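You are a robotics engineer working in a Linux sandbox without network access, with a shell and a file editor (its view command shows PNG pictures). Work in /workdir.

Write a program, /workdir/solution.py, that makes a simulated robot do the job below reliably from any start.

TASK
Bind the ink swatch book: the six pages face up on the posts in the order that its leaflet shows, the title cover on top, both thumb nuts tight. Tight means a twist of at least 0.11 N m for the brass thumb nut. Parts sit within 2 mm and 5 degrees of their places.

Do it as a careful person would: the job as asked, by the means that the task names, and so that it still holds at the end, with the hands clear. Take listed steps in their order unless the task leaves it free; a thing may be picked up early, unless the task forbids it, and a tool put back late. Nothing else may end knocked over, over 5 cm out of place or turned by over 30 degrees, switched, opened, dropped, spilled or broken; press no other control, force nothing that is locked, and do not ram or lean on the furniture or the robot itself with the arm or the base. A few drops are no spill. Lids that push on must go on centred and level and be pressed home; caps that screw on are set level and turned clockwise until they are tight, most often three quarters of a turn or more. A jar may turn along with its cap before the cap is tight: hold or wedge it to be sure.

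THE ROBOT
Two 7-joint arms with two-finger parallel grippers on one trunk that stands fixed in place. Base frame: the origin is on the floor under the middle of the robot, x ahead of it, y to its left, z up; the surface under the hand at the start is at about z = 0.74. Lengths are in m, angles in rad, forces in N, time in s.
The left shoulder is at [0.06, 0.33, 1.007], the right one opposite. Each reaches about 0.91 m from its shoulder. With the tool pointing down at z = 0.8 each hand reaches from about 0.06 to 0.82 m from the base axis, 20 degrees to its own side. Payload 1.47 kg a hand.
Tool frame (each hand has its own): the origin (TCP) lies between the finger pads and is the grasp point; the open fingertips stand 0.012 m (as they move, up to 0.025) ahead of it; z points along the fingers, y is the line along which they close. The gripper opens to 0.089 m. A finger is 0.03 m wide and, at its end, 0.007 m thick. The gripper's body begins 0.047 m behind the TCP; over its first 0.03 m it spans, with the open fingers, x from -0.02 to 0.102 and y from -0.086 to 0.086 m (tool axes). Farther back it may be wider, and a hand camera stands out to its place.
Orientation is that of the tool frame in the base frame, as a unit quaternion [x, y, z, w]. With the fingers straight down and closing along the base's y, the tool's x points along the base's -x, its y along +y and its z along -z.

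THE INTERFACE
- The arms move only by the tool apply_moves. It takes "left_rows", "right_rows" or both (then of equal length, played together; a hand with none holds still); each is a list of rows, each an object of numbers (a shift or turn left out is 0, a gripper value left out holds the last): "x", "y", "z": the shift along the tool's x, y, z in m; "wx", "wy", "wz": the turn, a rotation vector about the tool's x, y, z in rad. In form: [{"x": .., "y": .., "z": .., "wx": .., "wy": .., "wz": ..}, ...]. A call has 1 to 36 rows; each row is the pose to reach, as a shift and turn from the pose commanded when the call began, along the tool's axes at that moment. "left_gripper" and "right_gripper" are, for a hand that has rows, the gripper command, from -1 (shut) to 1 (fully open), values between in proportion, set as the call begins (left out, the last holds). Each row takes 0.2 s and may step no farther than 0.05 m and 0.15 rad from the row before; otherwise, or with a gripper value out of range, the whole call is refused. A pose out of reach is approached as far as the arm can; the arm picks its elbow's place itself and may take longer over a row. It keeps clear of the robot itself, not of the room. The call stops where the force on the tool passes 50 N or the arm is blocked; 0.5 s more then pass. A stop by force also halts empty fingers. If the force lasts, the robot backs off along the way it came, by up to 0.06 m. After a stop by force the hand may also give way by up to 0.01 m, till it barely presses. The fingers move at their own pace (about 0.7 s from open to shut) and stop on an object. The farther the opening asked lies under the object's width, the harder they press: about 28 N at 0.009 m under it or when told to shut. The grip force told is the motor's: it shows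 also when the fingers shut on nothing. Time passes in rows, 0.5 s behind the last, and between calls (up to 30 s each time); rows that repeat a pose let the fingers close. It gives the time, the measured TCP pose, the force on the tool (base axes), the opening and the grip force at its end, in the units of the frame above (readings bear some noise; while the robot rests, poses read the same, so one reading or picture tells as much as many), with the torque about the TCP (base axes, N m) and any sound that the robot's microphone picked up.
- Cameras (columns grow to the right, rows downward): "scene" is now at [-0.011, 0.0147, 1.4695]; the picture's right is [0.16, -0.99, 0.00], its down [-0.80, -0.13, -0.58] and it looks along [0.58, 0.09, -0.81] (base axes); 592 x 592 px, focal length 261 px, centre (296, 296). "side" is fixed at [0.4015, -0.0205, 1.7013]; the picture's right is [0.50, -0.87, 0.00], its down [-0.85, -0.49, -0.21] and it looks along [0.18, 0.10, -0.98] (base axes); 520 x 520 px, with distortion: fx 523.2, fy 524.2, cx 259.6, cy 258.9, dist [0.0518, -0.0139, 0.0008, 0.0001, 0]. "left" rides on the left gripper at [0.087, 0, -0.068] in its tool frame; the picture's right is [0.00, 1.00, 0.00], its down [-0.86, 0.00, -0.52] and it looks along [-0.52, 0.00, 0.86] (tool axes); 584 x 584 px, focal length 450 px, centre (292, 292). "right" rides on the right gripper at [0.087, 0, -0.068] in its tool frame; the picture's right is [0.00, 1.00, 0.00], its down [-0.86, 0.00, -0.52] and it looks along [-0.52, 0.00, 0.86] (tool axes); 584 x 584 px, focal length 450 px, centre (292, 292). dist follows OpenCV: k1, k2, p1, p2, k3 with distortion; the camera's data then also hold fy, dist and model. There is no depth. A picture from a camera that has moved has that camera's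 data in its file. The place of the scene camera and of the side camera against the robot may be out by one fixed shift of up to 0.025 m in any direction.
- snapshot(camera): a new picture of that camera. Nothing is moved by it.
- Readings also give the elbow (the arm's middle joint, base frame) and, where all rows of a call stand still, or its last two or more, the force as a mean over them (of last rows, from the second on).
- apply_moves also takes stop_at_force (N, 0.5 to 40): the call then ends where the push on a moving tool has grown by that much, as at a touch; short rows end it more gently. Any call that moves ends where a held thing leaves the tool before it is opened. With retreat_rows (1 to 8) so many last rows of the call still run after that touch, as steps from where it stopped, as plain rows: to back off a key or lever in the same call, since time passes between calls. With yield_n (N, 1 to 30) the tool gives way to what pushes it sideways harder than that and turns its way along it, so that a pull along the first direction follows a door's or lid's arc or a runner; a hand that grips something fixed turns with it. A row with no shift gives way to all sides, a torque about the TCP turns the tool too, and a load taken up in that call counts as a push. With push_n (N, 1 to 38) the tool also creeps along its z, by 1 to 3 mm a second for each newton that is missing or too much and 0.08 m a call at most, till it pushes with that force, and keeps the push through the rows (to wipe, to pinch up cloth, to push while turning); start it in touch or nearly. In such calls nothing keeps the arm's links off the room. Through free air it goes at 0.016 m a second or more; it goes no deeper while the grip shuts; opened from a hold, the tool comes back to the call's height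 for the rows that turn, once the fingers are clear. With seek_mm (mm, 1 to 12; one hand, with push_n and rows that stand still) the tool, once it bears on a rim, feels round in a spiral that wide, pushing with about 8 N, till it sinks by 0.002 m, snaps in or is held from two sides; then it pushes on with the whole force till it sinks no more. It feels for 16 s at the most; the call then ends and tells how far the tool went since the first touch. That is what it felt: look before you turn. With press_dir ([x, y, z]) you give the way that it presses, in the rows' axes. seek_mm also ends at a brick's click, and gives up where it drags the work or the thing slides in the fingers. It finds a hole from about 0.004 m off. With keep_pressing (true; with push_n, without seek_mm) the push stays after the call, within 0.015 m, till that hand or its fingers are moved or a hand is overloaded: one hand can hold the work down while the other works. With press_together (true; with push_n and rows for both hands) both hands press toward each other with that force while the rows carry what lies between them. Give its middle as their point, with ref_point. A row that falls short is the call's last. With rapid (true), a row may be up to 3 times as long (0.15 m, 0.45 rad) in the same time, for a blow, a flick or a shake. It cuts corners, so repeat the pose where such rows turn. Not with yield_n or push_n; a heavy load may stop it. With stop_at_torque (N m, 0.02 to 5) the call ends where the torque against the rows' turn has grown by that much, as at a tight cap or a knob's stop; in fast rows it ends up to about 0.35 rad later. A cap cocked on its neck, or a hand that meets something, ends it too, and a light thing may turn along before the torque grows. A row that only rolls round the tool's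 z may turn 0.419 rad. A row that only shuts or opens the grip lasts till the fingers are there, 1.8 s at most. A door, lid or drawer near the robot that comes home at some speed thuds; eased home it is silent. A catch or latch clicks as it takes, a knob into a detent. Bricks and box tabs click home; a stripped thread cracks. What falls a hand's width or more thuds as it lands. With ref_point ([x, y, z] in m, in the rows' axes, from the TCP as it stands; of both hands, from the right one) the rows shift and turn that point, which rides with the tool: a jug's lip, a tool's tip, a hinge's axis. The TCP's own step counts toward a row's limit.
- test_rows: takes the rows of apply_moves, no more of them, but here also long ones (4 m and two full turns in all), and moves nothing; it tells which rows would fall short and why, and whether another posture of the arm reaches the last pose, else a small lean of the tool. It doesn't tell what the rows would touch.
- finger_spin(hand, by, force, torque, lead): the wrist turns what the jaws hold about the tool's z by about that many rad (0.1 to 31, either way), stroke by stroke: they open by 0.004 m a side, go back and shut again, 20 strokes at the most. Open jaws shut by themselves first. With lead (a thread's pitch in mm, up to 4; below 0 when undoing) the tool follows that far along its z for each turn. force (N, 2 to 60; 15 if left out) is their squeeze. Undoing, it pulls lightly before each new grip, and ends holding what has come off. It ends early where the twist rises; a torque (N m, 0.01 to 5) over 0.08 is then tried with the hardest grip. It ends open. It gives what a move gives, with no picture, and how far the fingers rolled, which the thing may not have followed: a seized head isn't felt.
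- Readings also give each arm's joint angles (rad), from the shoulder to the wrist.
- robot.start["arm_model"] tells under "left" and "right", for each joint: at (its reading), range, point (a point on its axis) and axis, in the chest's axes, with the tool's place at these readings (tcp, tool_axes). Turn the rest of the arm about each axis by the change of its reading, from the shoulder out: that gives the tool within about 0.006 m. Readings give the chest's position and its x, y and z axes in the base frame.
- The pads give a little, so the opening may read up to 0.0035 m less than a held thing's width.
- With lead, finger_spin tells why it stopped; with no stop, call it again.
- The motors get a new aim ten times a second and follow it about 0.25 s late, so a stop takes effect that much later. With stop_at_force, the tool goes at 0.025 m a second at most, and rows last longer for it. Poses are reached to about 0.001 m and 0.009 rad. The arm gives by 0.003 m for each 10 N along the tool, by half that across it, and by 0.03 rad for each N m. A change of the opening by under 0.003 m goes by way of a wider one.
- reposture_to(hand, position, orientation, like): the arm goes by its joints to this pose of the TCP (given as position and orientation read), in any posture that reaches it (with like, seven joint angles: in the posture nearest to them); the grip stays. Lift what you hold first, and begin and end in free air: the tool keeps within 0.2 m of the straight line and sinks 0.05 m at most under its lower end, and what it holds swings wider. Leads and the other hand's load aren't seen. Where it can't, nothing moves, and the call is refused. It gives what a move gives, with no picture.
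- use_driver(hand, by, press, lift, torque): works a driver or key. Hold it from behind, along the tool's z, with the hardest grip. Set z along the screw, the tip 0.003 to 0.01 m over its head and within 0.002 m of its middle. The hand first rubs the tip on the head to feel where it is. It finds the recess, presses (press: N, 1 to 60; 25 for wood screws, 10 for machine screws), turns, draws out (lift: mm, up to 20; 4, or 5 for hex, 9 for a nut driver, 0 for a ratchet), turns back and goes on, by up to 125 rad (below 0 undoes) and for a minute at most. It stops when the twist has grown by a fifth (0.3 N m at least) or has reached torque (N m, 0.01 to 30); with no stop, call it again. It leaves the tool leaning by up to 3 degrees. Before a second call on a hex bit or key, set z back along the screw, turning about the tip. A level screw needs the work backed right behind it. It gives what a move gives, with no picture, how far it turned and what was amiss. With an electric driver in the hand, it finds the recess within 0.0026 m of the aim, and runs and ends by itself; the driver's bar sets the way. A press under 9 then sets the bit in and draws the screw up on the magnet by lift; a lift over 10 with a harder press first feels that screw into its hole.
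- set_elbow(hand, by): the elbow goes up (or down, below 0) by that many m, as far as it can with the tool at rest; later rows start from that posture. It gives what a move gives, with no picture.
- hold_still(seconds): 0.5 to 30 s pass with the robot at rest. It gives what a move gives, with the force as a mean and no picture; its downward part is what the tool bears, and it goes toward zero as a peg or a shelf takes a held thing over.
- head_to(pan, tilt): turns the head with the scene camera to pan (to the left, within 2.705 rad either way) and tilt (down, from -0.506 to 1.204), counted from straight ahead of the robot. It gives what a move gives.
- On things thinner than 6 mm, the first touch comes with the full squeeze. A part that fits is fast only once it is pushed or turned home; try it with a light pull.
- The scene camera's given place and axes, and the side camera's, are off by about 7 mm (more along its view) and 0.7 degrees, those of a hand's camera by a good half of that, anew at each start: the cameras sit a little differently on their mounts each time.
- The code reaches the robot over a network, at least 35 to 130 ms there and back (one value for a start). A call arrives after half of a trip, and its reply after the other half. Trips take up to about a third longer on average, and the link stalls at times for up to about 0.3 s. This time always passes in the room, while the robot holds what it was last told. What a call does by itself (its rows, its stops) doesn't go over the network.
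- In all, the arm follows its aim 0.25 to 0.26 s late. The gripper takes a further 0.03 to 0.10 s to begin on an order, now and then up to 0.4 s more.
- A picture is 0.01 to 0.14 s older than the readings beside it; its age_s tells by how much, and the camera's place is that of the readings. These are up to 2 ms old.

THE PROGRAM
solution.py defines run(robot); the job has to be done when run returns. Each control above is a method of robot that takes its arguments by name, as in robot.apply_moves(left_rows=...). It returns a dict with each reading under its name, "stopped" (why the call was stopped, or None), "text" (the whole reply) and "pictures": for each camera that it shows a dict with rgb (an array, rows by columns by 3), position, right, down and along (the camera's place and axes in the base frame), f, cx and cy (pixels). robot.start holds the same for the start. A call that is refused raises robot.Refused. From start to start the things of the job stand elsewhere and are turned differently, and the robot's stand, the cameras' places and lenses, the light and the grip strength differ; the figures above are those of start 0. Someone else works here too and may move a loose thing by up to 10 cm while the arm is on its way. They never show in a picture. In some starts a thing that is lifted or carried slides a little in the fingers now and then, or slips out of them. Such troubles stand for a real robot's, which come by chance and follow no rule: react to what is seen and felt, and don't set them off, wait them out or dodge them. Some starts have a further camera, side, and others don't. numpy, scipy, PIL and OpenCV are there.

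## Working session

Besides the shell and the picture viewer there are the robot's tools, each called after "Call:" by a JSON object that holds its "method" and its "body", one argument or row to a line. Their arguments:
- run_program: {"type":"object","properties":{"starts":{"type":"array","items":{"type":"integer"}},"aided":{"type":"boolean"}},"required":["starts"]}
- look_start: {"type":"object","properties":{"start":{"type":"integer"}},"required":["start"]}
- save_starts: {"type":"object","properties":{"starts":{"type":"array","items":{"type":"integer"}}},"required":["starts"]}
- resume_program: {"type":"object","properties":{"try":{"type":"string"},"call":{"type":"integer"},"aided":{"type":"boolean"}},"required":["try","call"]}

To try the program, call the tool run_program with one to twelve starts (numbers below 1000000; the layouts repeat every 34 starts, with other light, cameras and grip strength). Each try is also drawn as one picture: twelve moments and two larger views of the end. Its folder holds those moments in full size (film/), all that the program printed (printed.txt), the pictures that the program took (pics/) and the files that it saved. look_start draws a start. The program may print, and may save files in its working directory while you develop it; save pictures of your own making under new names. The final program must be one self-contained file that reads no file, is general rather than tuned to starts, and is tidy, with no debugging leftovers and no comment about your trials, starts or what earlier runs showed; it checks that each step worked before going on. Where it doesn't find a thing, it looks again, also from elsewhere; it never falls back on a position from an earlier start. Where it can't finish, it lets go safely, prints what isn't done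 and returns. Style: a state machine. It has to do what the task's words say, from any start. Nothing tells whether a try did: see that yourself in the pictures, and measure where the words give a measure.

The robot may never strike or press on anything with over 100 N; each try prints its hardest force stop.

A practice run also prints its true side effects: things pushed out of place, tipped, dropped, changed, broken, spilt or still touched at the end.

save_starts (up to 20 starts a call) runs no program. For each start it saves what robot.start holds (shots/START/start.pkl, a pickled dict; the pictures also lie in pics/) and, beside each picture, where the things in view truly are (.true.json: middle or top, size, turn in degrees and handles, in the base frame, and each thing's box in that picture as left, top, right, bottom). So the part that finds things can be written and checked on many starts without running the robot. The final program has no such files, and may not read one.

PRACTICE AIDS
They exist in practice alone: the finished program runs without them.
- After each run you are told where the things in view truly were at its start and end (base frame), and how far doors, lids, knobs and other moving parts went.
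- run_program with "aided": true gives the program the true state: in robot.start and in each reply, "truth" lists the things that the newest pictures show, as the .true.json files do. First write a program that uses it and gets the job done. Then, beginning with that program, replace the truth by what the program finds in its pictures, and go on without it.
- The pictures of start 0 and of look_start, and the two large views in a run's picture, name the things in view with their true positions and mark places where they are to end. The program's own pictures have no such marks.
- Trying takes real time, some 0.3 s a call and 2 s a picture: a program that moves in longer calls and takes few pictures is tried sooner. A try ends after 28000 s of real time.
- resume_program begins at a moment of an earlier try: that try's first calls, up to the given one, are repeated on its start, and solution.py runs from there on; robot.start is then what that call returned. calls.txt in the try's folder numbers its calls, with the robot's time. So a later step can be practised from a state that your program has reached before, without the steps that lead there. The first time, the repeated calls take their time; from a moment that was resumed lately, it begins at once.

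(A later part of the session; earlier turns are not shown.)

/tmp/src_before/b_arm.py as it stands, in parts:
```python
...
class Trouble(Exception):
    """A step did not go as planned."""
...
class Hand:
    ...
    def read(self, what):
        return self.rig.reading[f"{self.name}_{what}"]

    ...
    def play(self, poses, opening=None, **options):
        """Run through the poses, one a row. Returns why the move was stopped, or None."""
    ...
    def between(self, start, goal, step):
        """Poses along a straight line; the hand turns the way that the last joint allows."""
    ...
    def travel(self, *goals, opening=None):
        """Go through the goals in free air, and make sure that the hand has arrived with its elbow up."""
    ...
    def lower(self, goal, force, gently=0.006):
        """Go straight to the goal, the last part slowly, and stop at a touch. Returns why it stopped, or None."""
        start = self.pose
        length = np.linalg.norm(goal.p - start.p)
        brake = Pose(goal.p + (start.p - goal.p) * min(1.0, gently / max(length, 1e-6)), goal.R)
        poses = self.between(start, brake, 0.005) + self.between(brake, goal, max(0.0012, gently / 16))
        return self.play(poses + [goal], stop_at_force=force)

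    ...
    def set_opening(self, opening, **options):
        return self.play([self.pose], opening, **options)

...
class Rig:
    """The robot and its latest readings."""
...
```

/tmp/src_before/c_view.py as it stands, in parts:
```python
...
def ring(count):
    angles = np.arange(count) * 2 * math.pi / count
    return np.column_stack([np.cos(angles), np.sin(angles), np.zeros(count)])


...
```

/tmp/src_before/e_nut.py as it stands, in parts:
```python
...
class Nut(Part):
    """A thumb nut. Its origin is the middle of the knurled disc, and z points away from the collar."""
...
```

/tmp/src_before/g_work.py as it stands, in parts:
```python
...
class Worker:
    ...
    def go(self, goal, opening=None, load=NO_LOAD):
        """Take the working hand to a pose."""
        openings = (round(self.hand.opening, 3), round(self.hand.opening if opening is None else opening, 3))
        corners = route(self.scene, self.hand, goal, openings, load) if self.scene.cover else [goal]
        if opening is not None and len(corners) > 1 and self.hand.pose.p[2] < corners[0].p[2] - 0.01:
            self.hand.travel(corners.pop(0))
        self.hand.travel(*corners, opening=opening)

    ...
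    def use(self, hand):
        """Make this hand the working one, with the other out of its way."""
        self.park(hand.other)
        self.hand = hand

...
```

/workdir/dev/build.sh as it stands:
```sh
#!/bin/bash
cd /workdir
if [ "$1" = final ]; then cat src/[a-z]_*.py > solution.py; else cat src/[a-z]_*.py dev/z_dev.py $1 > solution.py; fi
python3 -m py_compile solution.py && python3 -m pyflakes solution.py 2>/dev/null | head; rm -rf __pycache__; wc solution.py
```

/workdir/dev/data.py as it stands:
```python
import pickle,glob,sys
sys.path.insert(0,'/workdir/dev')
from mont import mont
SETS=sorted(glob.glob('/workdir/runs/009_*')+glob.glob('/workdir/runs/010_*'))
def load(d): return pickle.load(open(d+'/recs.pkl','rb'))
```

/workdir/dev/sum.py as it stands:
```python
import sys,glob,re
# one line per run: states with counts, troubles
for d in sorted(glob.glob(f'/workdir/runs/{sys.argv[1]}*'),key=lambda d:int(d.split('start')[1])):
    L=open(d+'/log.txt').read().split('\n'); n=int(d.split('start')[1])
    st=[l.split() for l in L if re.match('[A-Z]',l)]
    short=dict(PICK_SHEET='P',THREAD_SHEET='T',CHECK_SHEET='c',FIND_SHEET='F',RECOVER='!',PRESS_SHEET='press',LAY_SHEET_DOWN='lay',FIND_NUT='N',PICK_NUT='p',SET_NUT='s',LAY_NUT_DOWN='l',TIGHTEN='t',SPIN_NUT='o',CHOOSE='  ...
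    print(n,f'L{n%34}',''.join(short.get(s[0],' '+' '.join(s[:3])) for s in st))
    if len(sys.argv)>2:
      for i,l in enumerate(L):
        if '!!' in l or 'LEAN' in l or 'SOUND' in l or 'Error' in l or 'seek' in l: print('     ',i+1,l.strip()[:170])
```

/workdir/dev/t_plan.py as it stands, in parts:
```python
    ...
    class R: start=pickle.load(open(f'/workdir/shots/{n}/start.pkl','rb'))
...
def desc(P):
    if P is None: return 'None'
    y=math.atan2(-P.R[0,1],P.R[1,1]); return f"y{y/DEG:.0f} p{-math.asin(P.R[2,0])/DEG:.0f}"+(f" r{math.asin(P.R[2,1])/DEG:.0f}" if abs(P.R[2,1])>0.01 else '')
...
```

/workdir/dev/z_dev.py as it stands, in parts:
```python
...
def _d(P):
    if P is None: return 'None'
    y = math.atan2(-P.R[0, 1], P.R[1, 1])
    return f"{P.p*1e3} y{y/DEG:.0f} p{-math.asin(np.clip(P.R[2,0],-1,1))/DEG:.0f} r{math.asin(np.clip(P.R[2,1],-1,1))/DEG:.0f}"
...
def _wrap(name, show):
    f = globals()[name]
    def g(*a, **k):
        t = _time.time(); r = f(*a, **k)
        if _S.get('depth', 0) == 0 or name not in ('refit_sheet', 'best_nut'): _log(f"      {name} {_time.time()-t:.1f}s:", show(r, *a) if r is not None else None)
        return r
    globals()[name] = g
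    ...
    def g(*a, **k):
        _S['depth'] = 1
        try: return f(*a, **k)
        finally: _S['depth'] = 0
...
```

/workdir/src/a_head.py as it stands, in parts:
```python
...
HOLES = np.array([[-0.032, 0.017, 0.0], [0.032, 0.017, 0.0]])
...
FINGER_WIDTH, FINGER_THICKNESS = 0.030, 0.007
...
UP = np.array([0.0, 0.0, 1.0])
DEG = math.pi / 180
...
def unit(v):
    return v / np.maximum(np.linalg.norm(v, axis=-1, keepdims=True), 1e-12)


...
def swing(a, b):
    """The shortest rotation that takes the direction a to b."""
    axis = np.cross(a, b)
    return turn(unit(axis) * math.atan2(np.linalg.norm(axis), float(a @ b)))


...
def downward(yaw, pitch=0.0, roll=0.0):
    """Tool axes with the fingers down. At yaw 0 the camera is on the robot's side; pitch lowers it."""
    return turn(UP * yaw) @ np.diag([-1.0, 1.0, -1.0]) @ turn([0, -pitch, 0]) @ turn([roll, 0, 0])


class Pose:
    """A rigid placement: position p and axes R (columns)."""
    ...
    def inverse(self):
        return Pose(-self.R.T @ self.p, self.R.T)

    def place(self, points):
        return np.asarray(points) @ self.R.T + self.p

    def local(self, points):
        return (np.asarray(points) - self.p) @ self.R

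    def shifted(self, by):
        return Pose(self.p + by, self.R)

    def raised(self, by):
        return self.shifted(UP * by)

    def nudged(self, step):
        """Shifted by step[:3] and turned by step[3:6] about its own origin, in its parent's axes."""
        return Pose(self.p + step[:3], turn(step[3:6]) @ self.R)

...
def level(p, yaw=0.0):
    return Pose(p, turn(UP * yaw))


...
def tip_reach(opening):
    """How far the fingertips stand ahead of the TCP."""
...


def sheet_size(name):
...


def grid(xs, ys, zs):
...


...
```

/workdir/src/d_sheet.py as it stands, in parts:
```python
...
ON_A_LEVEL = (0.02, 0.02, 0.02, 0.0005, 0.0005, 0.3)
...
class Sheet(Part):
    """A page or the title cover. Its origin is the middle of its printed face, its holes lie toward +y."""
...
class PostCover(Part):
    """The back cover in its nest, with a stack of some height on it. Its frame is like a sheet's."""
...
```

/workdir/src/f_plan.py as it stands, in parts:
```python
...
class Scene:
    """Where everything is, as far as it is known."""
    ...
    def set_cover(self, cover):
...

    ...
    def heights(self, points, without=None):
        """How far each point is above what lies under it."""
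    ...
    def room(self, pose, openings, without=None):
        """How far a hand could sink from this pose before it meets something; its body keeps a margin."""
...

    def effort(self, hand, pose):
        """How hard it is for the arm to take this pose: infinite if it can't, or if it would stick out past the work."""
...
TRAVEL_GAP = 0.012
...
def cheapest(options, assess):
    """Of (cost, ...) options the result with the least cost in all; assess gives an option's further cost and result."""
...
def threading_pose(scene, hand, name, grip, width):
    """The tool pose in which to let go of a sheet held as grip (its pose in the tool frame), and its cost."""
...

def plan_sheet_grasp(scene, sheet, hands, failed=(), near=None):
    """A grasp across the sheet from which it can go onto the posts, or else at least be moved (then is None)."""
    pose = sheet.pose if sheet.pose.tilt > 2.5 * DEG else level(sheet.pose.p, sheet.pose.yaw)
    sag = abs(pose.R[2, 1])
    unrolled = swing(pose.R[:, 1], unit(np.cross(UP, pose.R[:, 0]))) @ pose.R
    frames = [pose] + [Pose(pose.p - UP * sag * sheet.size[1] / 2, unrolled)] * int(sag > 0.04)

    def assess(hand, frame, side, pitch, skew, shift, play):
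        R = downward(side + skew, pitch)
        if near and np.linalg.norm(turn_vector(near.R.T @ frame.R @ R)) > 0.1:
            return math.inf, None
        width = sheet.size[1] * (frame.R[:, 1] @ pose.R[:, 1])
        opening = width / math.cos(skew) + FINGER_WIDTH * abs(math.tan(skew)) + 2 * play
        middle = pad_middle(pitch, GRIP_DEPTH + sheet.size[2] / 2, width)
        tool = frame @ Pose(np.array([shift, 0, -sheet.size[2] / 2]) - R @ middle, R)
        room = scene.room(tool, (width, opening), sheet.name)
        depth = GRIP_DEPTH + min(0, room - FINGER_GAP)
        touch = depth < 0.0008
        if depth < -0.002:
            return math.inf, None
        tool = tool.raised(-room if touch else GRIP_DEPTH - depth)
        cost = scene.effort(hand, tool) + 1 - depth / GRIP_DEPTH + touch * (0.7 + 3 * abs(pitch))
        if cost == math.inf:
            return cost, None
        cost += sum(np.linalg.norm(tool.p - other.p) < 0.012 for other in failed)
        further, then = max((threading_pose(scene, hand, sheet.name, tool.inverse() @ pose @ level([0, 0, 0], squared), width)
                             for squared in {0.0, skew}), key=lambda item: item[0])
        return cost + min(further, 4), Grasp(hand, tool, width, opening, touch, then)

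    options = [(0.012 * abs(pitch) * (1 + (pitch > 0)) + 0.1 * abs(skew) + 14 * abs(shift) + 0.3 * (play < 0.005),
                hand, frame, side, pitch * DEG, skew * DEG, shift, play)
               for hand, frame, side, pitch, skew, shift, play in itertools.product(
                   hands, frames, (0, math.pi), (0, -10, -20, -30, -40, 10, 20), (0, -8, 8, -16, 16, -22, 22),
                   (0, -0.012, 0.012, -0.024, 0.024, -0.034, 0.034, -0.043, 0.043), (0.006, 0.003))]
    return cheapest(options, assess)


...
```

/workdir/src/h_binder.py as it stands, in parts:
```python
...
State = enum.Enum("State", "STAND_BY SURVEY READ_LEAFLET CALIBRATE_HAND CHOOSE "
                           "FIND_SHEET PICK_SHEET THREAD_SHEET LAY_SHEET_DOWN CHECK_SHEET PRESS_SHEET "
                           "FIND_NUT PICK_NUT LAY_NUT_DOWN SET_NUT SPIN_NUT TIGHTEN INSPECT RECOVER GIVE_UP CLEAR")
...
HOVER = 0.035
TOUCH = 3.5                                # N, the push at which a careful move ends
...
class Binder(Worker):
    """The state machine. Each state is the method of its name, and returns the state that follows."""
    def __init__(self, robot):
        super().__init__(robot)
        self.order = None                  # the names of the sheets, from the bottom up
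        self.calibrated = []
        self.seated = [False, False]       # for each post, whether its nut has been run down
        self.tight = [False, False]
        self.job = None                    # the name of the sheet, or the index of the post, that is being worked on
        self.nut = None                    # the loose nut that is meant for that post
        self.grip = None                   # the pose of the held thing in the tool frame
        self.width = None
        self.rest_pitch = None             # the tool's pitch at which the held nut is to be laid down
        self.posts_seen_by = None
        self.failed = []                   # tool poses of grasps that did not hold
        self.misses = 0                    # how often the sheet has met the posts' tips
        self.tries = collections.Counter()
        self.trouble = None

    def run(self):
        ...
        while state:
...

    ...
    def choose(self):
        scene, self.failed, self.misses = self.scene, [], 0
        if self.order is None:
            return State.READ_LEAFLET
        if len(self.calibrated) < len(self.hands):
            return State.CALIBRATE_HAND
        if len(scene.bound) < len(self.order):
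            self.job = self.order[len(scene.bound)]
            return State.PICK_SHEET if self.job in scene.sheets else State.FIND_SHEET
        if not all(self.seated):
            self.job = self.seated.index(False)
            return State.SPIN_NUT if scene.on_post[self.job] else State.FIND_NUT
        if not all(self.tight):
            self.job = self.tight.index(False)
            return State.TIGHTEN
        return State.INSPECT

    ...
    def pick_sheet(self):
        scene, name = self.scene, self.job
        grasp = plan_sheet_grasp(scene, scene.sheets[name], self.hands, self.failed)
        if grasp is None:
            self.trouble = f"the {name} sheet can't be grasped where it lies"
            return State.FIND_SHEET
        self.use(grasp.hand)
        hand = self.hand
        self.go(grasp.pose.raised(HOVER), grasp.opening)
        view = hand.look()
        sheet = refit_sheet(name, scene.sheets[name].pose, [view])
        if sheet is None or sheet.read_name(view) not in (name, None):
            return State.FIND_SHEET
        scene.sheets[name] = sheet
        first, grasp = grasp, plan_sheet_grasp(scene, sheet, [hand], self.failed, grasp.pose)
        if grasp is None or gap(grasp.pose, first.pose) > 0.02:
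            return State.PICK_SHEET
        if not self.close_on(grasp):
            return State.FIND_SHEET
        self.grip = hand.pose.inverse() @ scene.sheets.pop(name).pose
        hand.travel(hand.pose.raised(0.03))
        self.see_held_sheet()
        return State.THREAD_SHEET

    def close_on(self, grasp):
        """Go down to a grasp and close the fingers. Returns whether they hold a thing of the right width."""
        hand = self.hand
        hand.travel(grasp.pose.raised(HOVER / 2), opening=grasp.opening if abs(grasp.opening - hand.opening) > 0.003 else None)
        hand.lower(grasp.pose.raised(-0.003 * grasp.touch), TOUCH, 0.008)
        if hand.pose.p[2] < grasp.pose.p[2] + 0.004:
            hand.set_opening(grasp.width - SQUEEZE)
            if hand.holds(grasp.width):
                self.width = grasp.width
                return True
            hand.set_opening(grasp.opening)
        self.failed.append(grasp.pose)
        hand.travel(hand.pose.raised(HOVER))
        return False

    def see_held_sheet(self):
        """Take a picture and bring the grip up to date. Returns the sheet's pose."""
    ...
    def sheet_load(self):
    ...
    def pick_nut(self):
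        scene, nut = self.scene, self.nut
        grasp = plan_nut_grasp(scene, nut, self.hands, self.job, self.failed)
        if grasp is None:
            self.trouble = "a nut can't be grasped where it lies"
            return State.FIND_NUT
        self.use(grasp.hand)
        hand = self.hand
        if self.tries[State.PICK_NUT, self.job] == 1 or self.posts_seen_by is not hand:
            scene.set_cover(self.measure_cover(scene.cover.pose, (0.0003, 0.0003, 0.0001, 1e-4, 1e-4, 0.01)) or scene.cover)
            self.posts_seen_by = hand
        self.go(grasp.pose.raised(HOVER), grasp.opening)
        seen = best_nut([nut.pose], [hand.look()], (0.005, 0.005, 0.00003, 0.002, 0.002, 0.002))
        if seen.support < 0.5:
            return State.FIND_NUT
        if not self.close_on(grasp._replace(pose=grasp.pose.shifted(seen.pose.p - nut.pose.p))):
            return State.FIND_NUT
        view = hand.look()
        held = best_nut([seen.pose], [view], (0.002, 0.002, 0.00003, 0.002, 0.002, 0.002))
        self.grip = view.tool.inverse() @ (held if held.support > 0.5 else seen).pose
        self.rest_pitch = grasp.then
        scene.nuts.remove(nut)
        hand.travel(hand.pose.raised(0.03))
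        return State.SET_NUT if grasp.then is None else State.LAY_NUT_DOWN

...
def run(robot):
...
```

View /workdir/dev/m1.png

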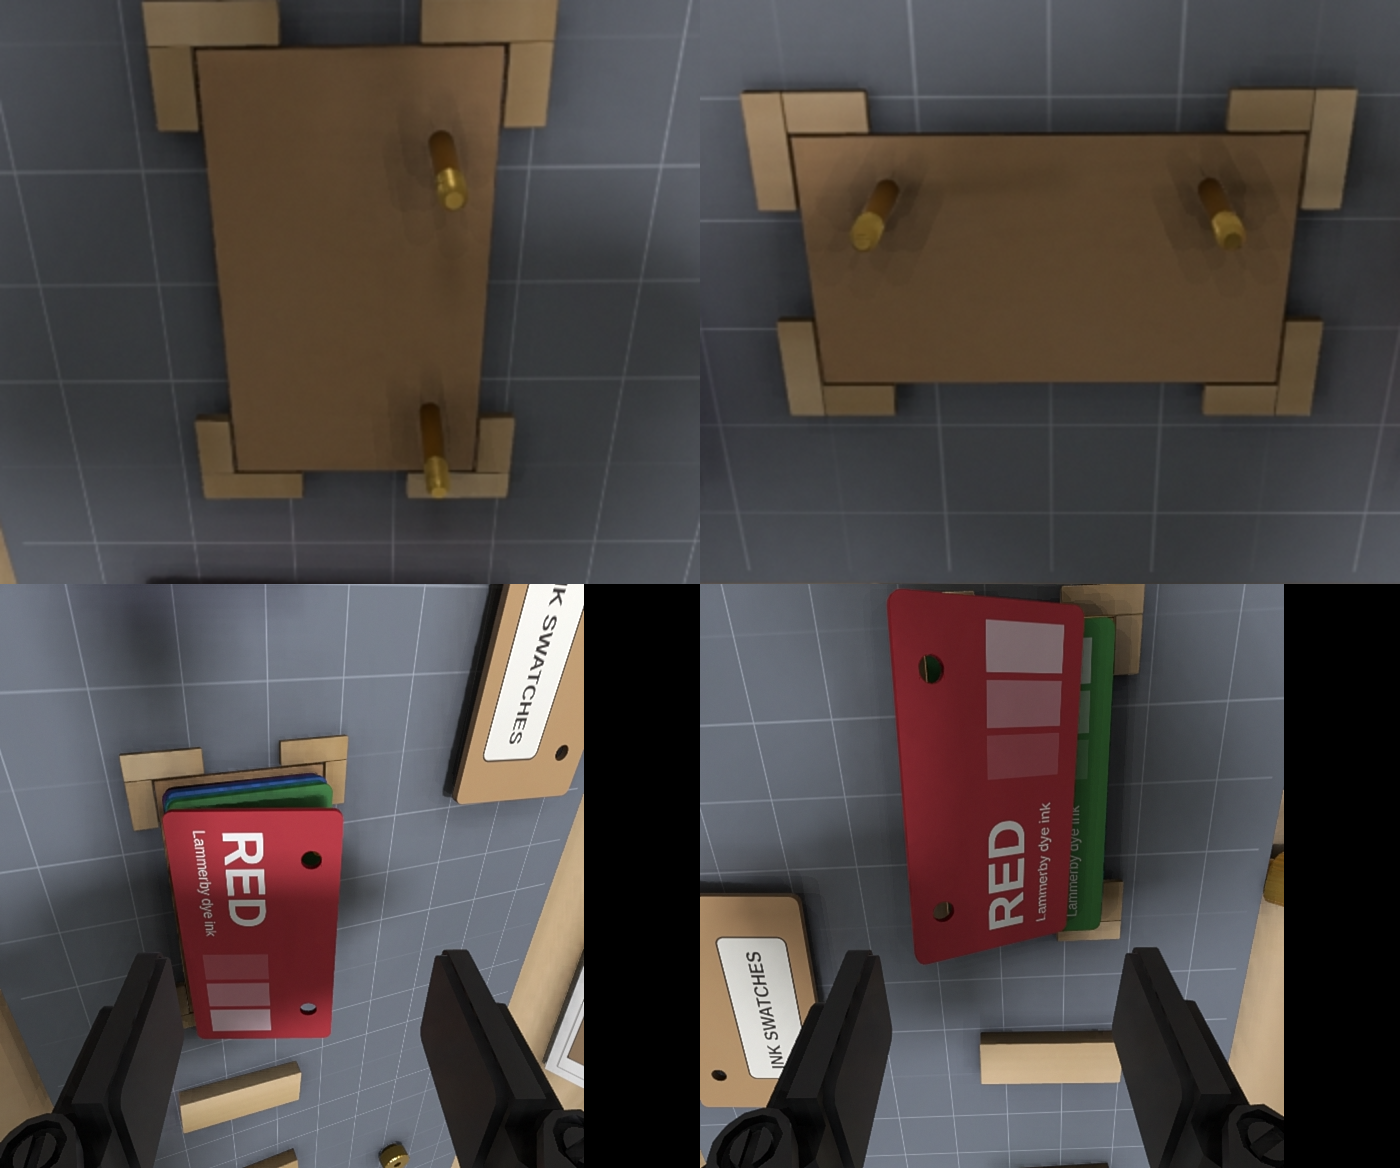

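```bash
cd /workdir && python3 - <<'EOF'
def sub(path, old, new):
    s = open(path).read()
    assert s.count(old) == 1, (path, old, s.count(old))
    open(path, 'w').write(s.replace(old, new))
F='src/f_plan.py'
sub(F, '''def plan_sheet_grasp(scene, sheet, hands, failed=(), near=None):
    """A grasp across the sheet from which it can go onto the posts, or else at least be moved (then is None)."""
    pose = sheet.pose if sheet.pose.tilt > 2.5 * DEG else level(sheet.pose.p, sheet.pose.yaw)
    sag = abs(pose.R[2, 1])
    unrolled = swing(pose.R[:, 1], unit(np.cross(UP, pose.R[:, 0]))) @ pose.R
    frames = [pose] + [Pose(pose.p - UP * sag * sheet.size[1] / 2, unrolled)] * int(sag > 0.04)
''', '''def plan_sheet_grasp(scene, sheet, hands, failed, daring, near=None):
    """A grasp across the sheet from which it can go onto the posts, or else at least be moved (then is None).

    Only a daring grasp takes a steep sheet with no room under its low edge, or takes a sheet by its very end.
    """
    pose = sheet.pose if sheet.pose.tilt > 2.5 * DEG else level(sheet.pose.p, sheet.pose.yaw)
    sag = abs(pose.R[2, 1])
    steep = sag > 0.17 and not daring
    unrolled = swing(pose.R[:, 1], unit(np.cross(UP, pose.R[:, 0]))) @ pose.R
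    frames = [pose] + [Pose(pose.p - UP * sag * sheet.size[1] / 2, unrolled)] * int(sag > 0.04 and not steep)
    shifts = (0, -0.012, 0.012, -0.024, 0.024, -0.034, 0.034) + (-0.043, 0.043) * daring
''')
sub(F, "        if depth < -0.002:\n", "        if depth < (0.0015 if steep else -0.002):\n")
sub(F, '''(0, -8, 8, -16, 16, -22, 22),
                   (0, -0.012, 0.012, -0.024, 0.024, -0.034, 0.034, -0.043, 0.043), (0.006, 0.003))]
    return cheapest(options, assess)
''', '''(0, -8, 8, -16, 16, -22, 22), shifts, (0.006, 0.003))]
    return cheapest(options, assess)


def plan_slide(scene, sheet, hands):
    """A hand, the pose in which its shut fingers touch a sheet's middle, and the shift that drags the sheet
    to a level place with room for a grasp; None if there is none."""
    x, y, thickness = np.array(sheet.size) * [0.5, 0.5, 1]
    shifts = ring(16)[:, None] * np.arange(0.005, 0.111, 0.005)[:, None]

    def patch(x, y):
        return sheet.pose.place(grid(np.linspace(-x, x, 25), np.linspace(-y, y, 14), [-thickness]))

    def ground(points):
        return points[:, 2] - scene.heights(shifts[:, :, None] + points, sheet.name)

    underside = patch(x, y)
    below = ground(underside)
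    leading = (np.abs(sheet.pose.local(shifts[:, :1, None] + underside))[..., :2] > [x + 0.001, y + 0.001]).any(axis=-1)
    ahead = np.where(leading, below, -math.inf).max(axis=2)
    steps = np.maximum(ahead - np.minimum.accumulate(ahead, axis=1), (below - underside[:, 2]).max(axis=2) - 0.002)
    bumps = np.maximum(below, ground(patch(0.6 * FINGER_WIDTH, y + 0.018))).max(axis=2) - ground(patch(0.02, 0.013)).min(axis=2)
    costs = 300 * np.maximum.accumulate(steps, axis=1) + 150 * bumps + 5 * np.linalg.norm(shifts, axis=2)
    downhill = sheet.pose.R[:, 2] * [1, 1, 0]
    along = math.atan2(downhill[0], -downhill[1]) if sheet.pose.tilt > 5 * DEG else sheet.pose.yaw
    spot = sheet.pose.p + unit(downhill) * min(FINGER_THICKNESS, 0.05 * sheet.pose.tilt)

    def assess(hand, R, shift):
        pose = Pose(spot - R[:, 2] * tip_reach(0), R)
        if min(scene.room(pose.shifted(part * shift), (0.0,), sheet.name) for part in np.linspace(0, 1, 9)) < 0:
            return math.inf, None
        return max(scene.effort(hand, pose), scene.effort(hand, pose.shifted(shift))), (hand, pose, shift)

    best = np.argsort(costs, axis=None)[:40]
    return cheapest([(cost + 0.1 * rank + abs(pitch) / 20, hand, downward(along + side, pitch * DEG), shift)
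                     for (cost, shift), (rank, hand), side, pitch in itertools.product(
                         zip(costs.ravel()[best], shifts.reshape(-1, 3)[best]), enumerate(hands), (0, math.pi), (0, -10, -20))], assess)
''')
H='src/h_binder.py'
sub(H, "FIND_SHEET PICK_SHEET THREAD_SHEET", "FIND_SHEET PICK_SHEET SLIDE_SHEET THREAD_SHEET")
sub(H, '''        grasp = plan_sheet_grasp(scene, scene.sheets[name], self.hands, self.failed)
        if grasp is None:
            self.trouble = f"the {name} sheet can't be grasped where it lies"
            return State.FIND_SHEET
''', '''        daring = self.slides > 2
        grasp = plan_sheet_grasp(scene, scene.sheets[name], self.hands, self.failed, daring)
        if grasp is None or len(self.failed) > 1 + self.slides:
            self.trouble = f"the {name} sheet can't be grasped where it lies"
            return State.SLIDE_SHEET if self.tries[State.FIND_SHEET, name] else State.FIND_SHEET
''')
sub(H, "plan_sheet_grasp(scene, sheet, [hand], self.failed, grasp.pose)", "plan_sheet_grasp(scene, sheet, [hand], self.failed, daring, grasp.pose)")
sub(H, '''    def close_on(self, grasp):''', '''    def slide_sheet(self):
        """Drag a sheet that has fallen badly to a better place, with the shut fingers pressed on its face."""
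        self.slides += 1
        plan = plan_slide(self.scene, self.scene.sheets[self.job], self.hands)
        if plan is None:
            return State.FIND_SHEET
        hand, pose, shift = plan
        self.use(hand)
        self.go(pose.raised(0.02), 0.0)
        hand.lower(pose.raised(-0.002), TOUCH, 0.008)
        for _ in range(2):
            if hand.play([hand.pose.shifted(part * shift / 2) for part in np.linspace(0, 1, 30)[1:]],
                         push_n=3, press_dir=(-hand.pose.R[2]).tolist()):
                break
        hand.travel(hand.pose.raised(HOVER))
        return State.FIND_SHEET

    def close_on(self, grasp):''')
sub(H, "scene, self.failed, self.misses = self.scene, [], 0", "scene, self.failed, self.misses, self.slides = self.scene, [], 0, 0")
sub(H, "        self.tries = collections.Counter()\n", "        self.slides = 0                    # how often it has been dragged since it was last held\n        self.tries = collections.Counter()\n")
sub(H, "        self.see_held_sheet()\n        return State.THREAD_SHEET\n\n    def slide_sheet", "        self.see_held_sheet()\n        self.failed, self.slides = [], 0\n        return State.THREAD_SHEET\n\n    def slide_sheet")
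sub(H, '''        if seen.support < 0.5:
            return State.FIND_NUT
''', '''        if seen.support < 0.5 / (1 + len(self.failed)):
            self.failed.append(grasp.pose)
            return State.FIND_NUT
''')
sub(H, '''        self.grip = hand.pose.inverse() @ scene.sheets.pop(name).pose
''', '''        self.grip = hand.pose.inverse() @ scene.sheets.pop(name).pose
        self.failed.append(grasp.pose)
''')
EOF
cat >> dev/z_dev.py <<'EOF'
_wrap('plan_slide', lambda r, *a: f"{r[0].name} {_d(r[1])} shift {r[2]*1e3}")
EOF
sed -i "s/PRESS_SHEET='press',/PRESS_SHEET='press',SLIDE_SHEET='D',/" dev/sum.py
cat > dev/ex10.py <<'EOF'
# drop every sheet once on purpose, stop after the sheets
_thread = Binder.thread_sheet
_dropped = set()
def _thread2(self):
    if self.job in _dropped: return _thread(self)
    _dropped.add(self.job)
    rng = np.random.default_rng(int(abs(self.hand.pose.p).sum() * 1e7))
    scene, hand = self.scene, self.hand
    seat = threading_pose(scene, hand, self.job, self.grip, self.width)[1]
    if seat is None: return _thread(self)
    holes = HOLES - UP * sheet_size(self.job)[2]
    above = seat.raised(scene.post_top + TRAVEL_GAP - (seat @ self.grip).place(holes)[:, 2].min())
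    if rng.random() < 0.55:
        at = above.nudged(np.r_[rng.normal(0, 0.007, 2), 0, 0, 0, rng.normal(0, 0.06)])
    else:
        poses = hand.between(Pose([*hand.pose.p[:2], above.p[2]], hand.pose.R), above, 0.005)
        at = poses[int(rng.uniform(0.15, 0.97) * len(poses))]
    self.go(at, load=self.sheet_load())
    hand.set_opening(self.width + 0.008)
    raise Trouble("dropped on purpose")
Binder.thread_sheet = _thread2
Binder.find_nut = lambda self: State.CLEAR
EOF
cat dev/t_plan.py | head -40
```

```text
from off import *
import json
def truth_of(n):
    th={}
    for f in glob.glob(f'/workdir/shots/{n}/pics/*.true.json'):
        for t in json.load(open(f))['things']: th[(t['name'],tuple(t['centre']))]=t
    return list(th.values())
def make(n):
    class R: start=pickle.load(open(f'/workdir/shots/{n}/start.pkl','rb'))
    rig=Rig(R); th=truth_of(n); sc=Scene()
    S=true_sheets(th); g=[s for s in S if s.name=='title'][0].pose.p-[0.11,0.08,0]
    sc.set_cover(PostCover(level([g[0],g[1],0.755],-math.pi/2),ON_A_LEVEL)); sc.leaflet_foot=0.125+0.03
    sc.sheets={s.name:s for s in S}; sc.risers=[level([*s.pose.p[:2],0.76],s.pose.yaw) for s in S]
    for t in th:
        if 'nut' in t['name']:
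            R_=turn([0,(-1 if t['centre'][0]<g[0] else 1)*t['tilt']*DEG,0]); c=np.array(t['centre']); z=(0.752 if c[2]>0.755 else 0.74)+nut_height(t['tilt']*DEG)
            sc.nuts.append(Nut(Pose([*(c+R_[:,2]*0.0015)[:2],z],R_)))
    for h in rig.hands: h.parking.p[1]=g[1]+0.38*h.side; h.pictured=h.parking
    return rig,sc
def desc(P):
    if P is None: return 'None'
    y=math.atan2(-P.R[0,1],P.R[1,1]); return f"y{y/DEG:.0f} p{-math.asin(P.R[2,0])/DEG:.0f}"+(f" r{math.asin(P.R[2,1])/DEG:.0f}" if abs(P.R[2,1])>0.01 else '')
if __name__=='__main__':
  for n in map(int,sys.argv[1:]):
    rig,sc=make(n); out=[]; t0=time.time()
    for name in ('black','purple','blue','teal','green','red','title'):
        if name not in sc.sheets: out.append('?'); sc.bound.append(name); continue
        g=plan_sheet_grasp(sc,sc.sheets[name],rig.hands)
        out.append(f"{name[:3]}:"+('NONE' if g is None else f"{g.hand.name[0]} {desc(g.pose)} s{sc.sheets[name].pose.local(g.pose.place([0,0,0.018]))[0]*1e3:.0f}>{desc(g.then)}"))
        del sc.sheets[name]; sc.bound.append(name)
    print(n,sc.cover.pose.p[:2],' | '.join(out),'%.1fs'%(time.time()-t0))
    for i,nut in enumerate(list(sc.nuts)):
        for k in range(4):
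            t0=time.time(); g=plan_nut_grasp(sc,nut,rig.hands,i)
            if g is None: print('      nut',nut.pose.p,slope(nut.axis)/DEG,'NONE'); break
            sc.nuts.remove(nut); grip=g.pose.inverse()@nut.pose
            P=nut_on_post_pose(sc,g.hand,i,grip) if g.then is None else nut_rest_pose(sc,g.hand,grip,g.then)
            left=slope((P[1]@grip).R[:,2])
            if g.then is not None or slope(nut.axis)>0.01 or desc(g.pose)[-2:] not in ('p0','-0'): print('      nut',nut.pose.p*1e3,'t%.0f'%(slope(nut.axis)/DEG),g.hand.name[0],desc(g.pose),grip.p*1e3,'post' if g.then is None else 'rest',desc(P[1]),P[1].p,'cost %.2f left %.0f'%(P[0],left/DEG),'%.1fs'%(time.time()-t0))
            if g.then is None: break
```

```bash
cd /workdir && dev/build.sh dev/ex10.py && head -20 dev/off.py && cat > dev/t_slide.py <<'EOF'
from t_plan import *
def load(run, k):
    n=int(run.split('start')[1])%34
    class R: start=pickle.load(open(f'/workdir/shots/{n}/start.pkl','rb'))
    rig=Rig(R); s=pickle.load(open(f'/workdir/runs/{run}/s{k:03d}.pkl','rb')); sc=Scene()
    sc.set_cover(PostCover(Pose(*s['cover']),ON_A_LEVEL)); sc.leaflet_foot=s['foot']; sc.risers=[Pose(*r) for r in s['risers']]
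    sc.sheets={n:Sheet(n,Pose(*p)) for n,p in s['sheets'].items()}; sc.bound=s['bound']; sc.nuts=[Nut(Pose(*p)) for p in s['nuts']]
    sc.on_post=[p and Nut(Pose(*p)) for p in s['on_post']]
    for h in rig.hands: h.parking.p[1]=sc.board.p[1]+0.38*h.side; h.pictured=h.parking
    return rig,sc,s
if __name__=='__main__':
  for k in map(int,sys.argv[2:]):
    rig,sc,s=load(sys.argv[1],k); sh=sc.sheets[s['job']]
    t=time.time(); g=plan_sheet_grasp(sc,sh,rig.hands,[],False); print(sh.pose.p*1e3,sh.pose.tilt/DEG,g and (desc(g.pose),g.touch),'%.1fs'%(time.time()-t))
    t=time.time(); p=plan_slide(sc,sh,rig.hands); print('   ',p and (p[0].name,p[1].p*1e3,desc(p[1]),p[2]*1e3),'%.1fs'%(time.time()-t))
EOF
cd dev && python3 t_slide.py 016_start105 152 165 174
```

```text
  2115  12368 106493 solution.py
import sys,glob,pickle,time,os
sys.path.insert(0,'/workdir/dev')
from data import *
for f in sorted(glob.glob('/workdir/src/[a-z]_*.py')): exec(compile(open(f).read(),f,'exec'))
np.set_printoptions(precision=2,suppress=True,linewidth=220)
class FakeHand:
    def __init__(s,name):
        s.name=name; s.mount_error=Pose(np.zeros(3)); s.frame_error=np.zeros(3); s.white_balance=np.ones(3,np.float32); s.opening=0.089
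def dataset(d):
    recs=load(d); H={n:FakeHand(n) for n in HANDS}; th={}
    for r in recs:
        H[r['hand']].opening=r['opening']; r['view']=View(r['pic'],H[r['hand']])
        for t in r['truth']: th[(t['name'],tuple(t['centre']))]=t
    return recs,H,list(th.values())
def true_sheets(th):
    out=[]
    for t in th:
        if 'swatch page' in t['name']: out.append(Sheet(t['name'].split()[0],level([*t['centre'][:2],0.7624],t['yaw']*DEG)))
        if 'title' in t['name']: out.append(Sheet('title',level([*t['centre'][:2],0.763],t['yaw']*DEG)))
    return out
[596.87 -31.88 779.05] 18.775696126938165 ('y107 p4 r-18', np.False_) 0.8s
    ('left', array([589.87, -31.92, 803.45]), 'y-90 p-0', array([-9.24,  3.83,  0.  ])) 0.1s
[609.07 -33.63 782.28] 24.52149417434779 ('y-116 p-1 r22', np.False_) 0.8s
    ('left', array([602.07, -33.72, 806.68]), 'y-89 p-0', array([-23.1 ,   9.57,   0.  ])) 0.1s
[602.64 -33.01 780.13] 22.14431056975059 None 0.7s
    ('left', array([595.64, -33.05, 804.53]), 'y-90 p-0', array([-13.86,   5.74,   0.  ])) 0.1s
```

```bash
cd /workdir && python3 - <<'EOF'
def sub(path, old, new):
    s = open(path).read()
    assert s.count(old) == 1, (path, old, s.count(old))
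    open(path, 'w').write(s.replace(old, new))
F='src/f_plan.py'
sub(F, '''    shifts = (0, -0.012,''', '''    skews = (0, -8, 8) + (-16, 16, -22, 22) * int(not steep)
    shifts = (0, -0.012,''')
sub(F, "(0, -8, 8, -16, 16, -22, 22), shifts,", "skews, shifts,")
sub(F, '''    def patch(x, y):
        return sheet.pose.place(grid(np.linspace(-x, x, 25), np.linspace(-y, y, 14), [-thickness]))

    def ground(points):
        return points[:, 2] - scene.heights(shifts[:, :, None] + points, sheet.name)

    underside = patch(x, y)
''', '''    def patch(x, y, pose=level(sheet.pose.p, sheet.pose.yaw)):
        return pose.place(grid(np.linspace(-x, x, 25), np.linspace(-y, y, 14), [-thickness]))

    def ground(points):
        return points[:, 2] - scene.heights(shifts[:, :, None] + points, sheet.name)

    underside = patch(x, y, sheet.pose)
''')
sub(F, '''    bumps = np.maximum(below, ground(patch(0.6 * FINGER_WIDTH, y + 0.018))).max(axis=2) - ground(patch(0.02, 0.013)).min(axis=2)
''', '''    needed = np.vstack([patch(x + 0.002, y + 0.002), patch(0.6 * FINGER_WIDTH, y + 0.018)])
    bumps = ground(needed).max(axis=2) - ground(patch(0.02, 0.006)).min(axis=2)
''')
EOF
dev/build.sh dev/ex10.py; cd dev && python3 t_slide.py 016_start105 152 165 174; python3 t_slide.py 015_start39 $(grep "^PICK_SHEET green" ../runs/015_start39/log.txt | grep -o " c[0-9]*" | tr -d c)
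```

```text
  2117  12386 106622 solution.py
[596.87 -31.88 779.05] 18.775696126938165 None 0.3s
    ('left', array([589.87, -31.92, 803.45]), 'y-90 p-0', array([-13.86,   5.74,   0.  ])) 0.1s
[609.07 -33.63 782.28] 24.52149417434779 None 0.3s
    ('left', array([602.07, -33.72, 806.68]), 'y-89 p-0', array([-25.,   0.,   0.])) 0.1s
[602.64 -33.01 780.13] 22.14431056975059 None 0.3s
    ('left', array([595.64, -33.05, 804.53]), 'y-90 p-0', array([-20.,   0.,   0.])) 0.1s
[589.69 119.58 763.99] 0.008653333414454812 ('y-178 p-0', False) 0.0s
    ('left', array([589.68, 119.58, 788.39]), 'y-178 p-0', array([0., 5., 0.])) 0.1s
[597.36 -22.81 768.35] 4.597801106715475 ('y62 p-24 r-3', np.False_) 0.1s
    ('left', array([596.77, -18.84, 792.75]), 'y-118 p-0', array([-73.91, -30.61,   0.  ])) 0.1s
[596.9  -74.98 778.23] 22.91940507355427 None 0.3s
    ('left', array([589.9 , -74.82, 802.63]), 'y-91 p-0', array([-15.,   0.,   0.])) 0.1s
```

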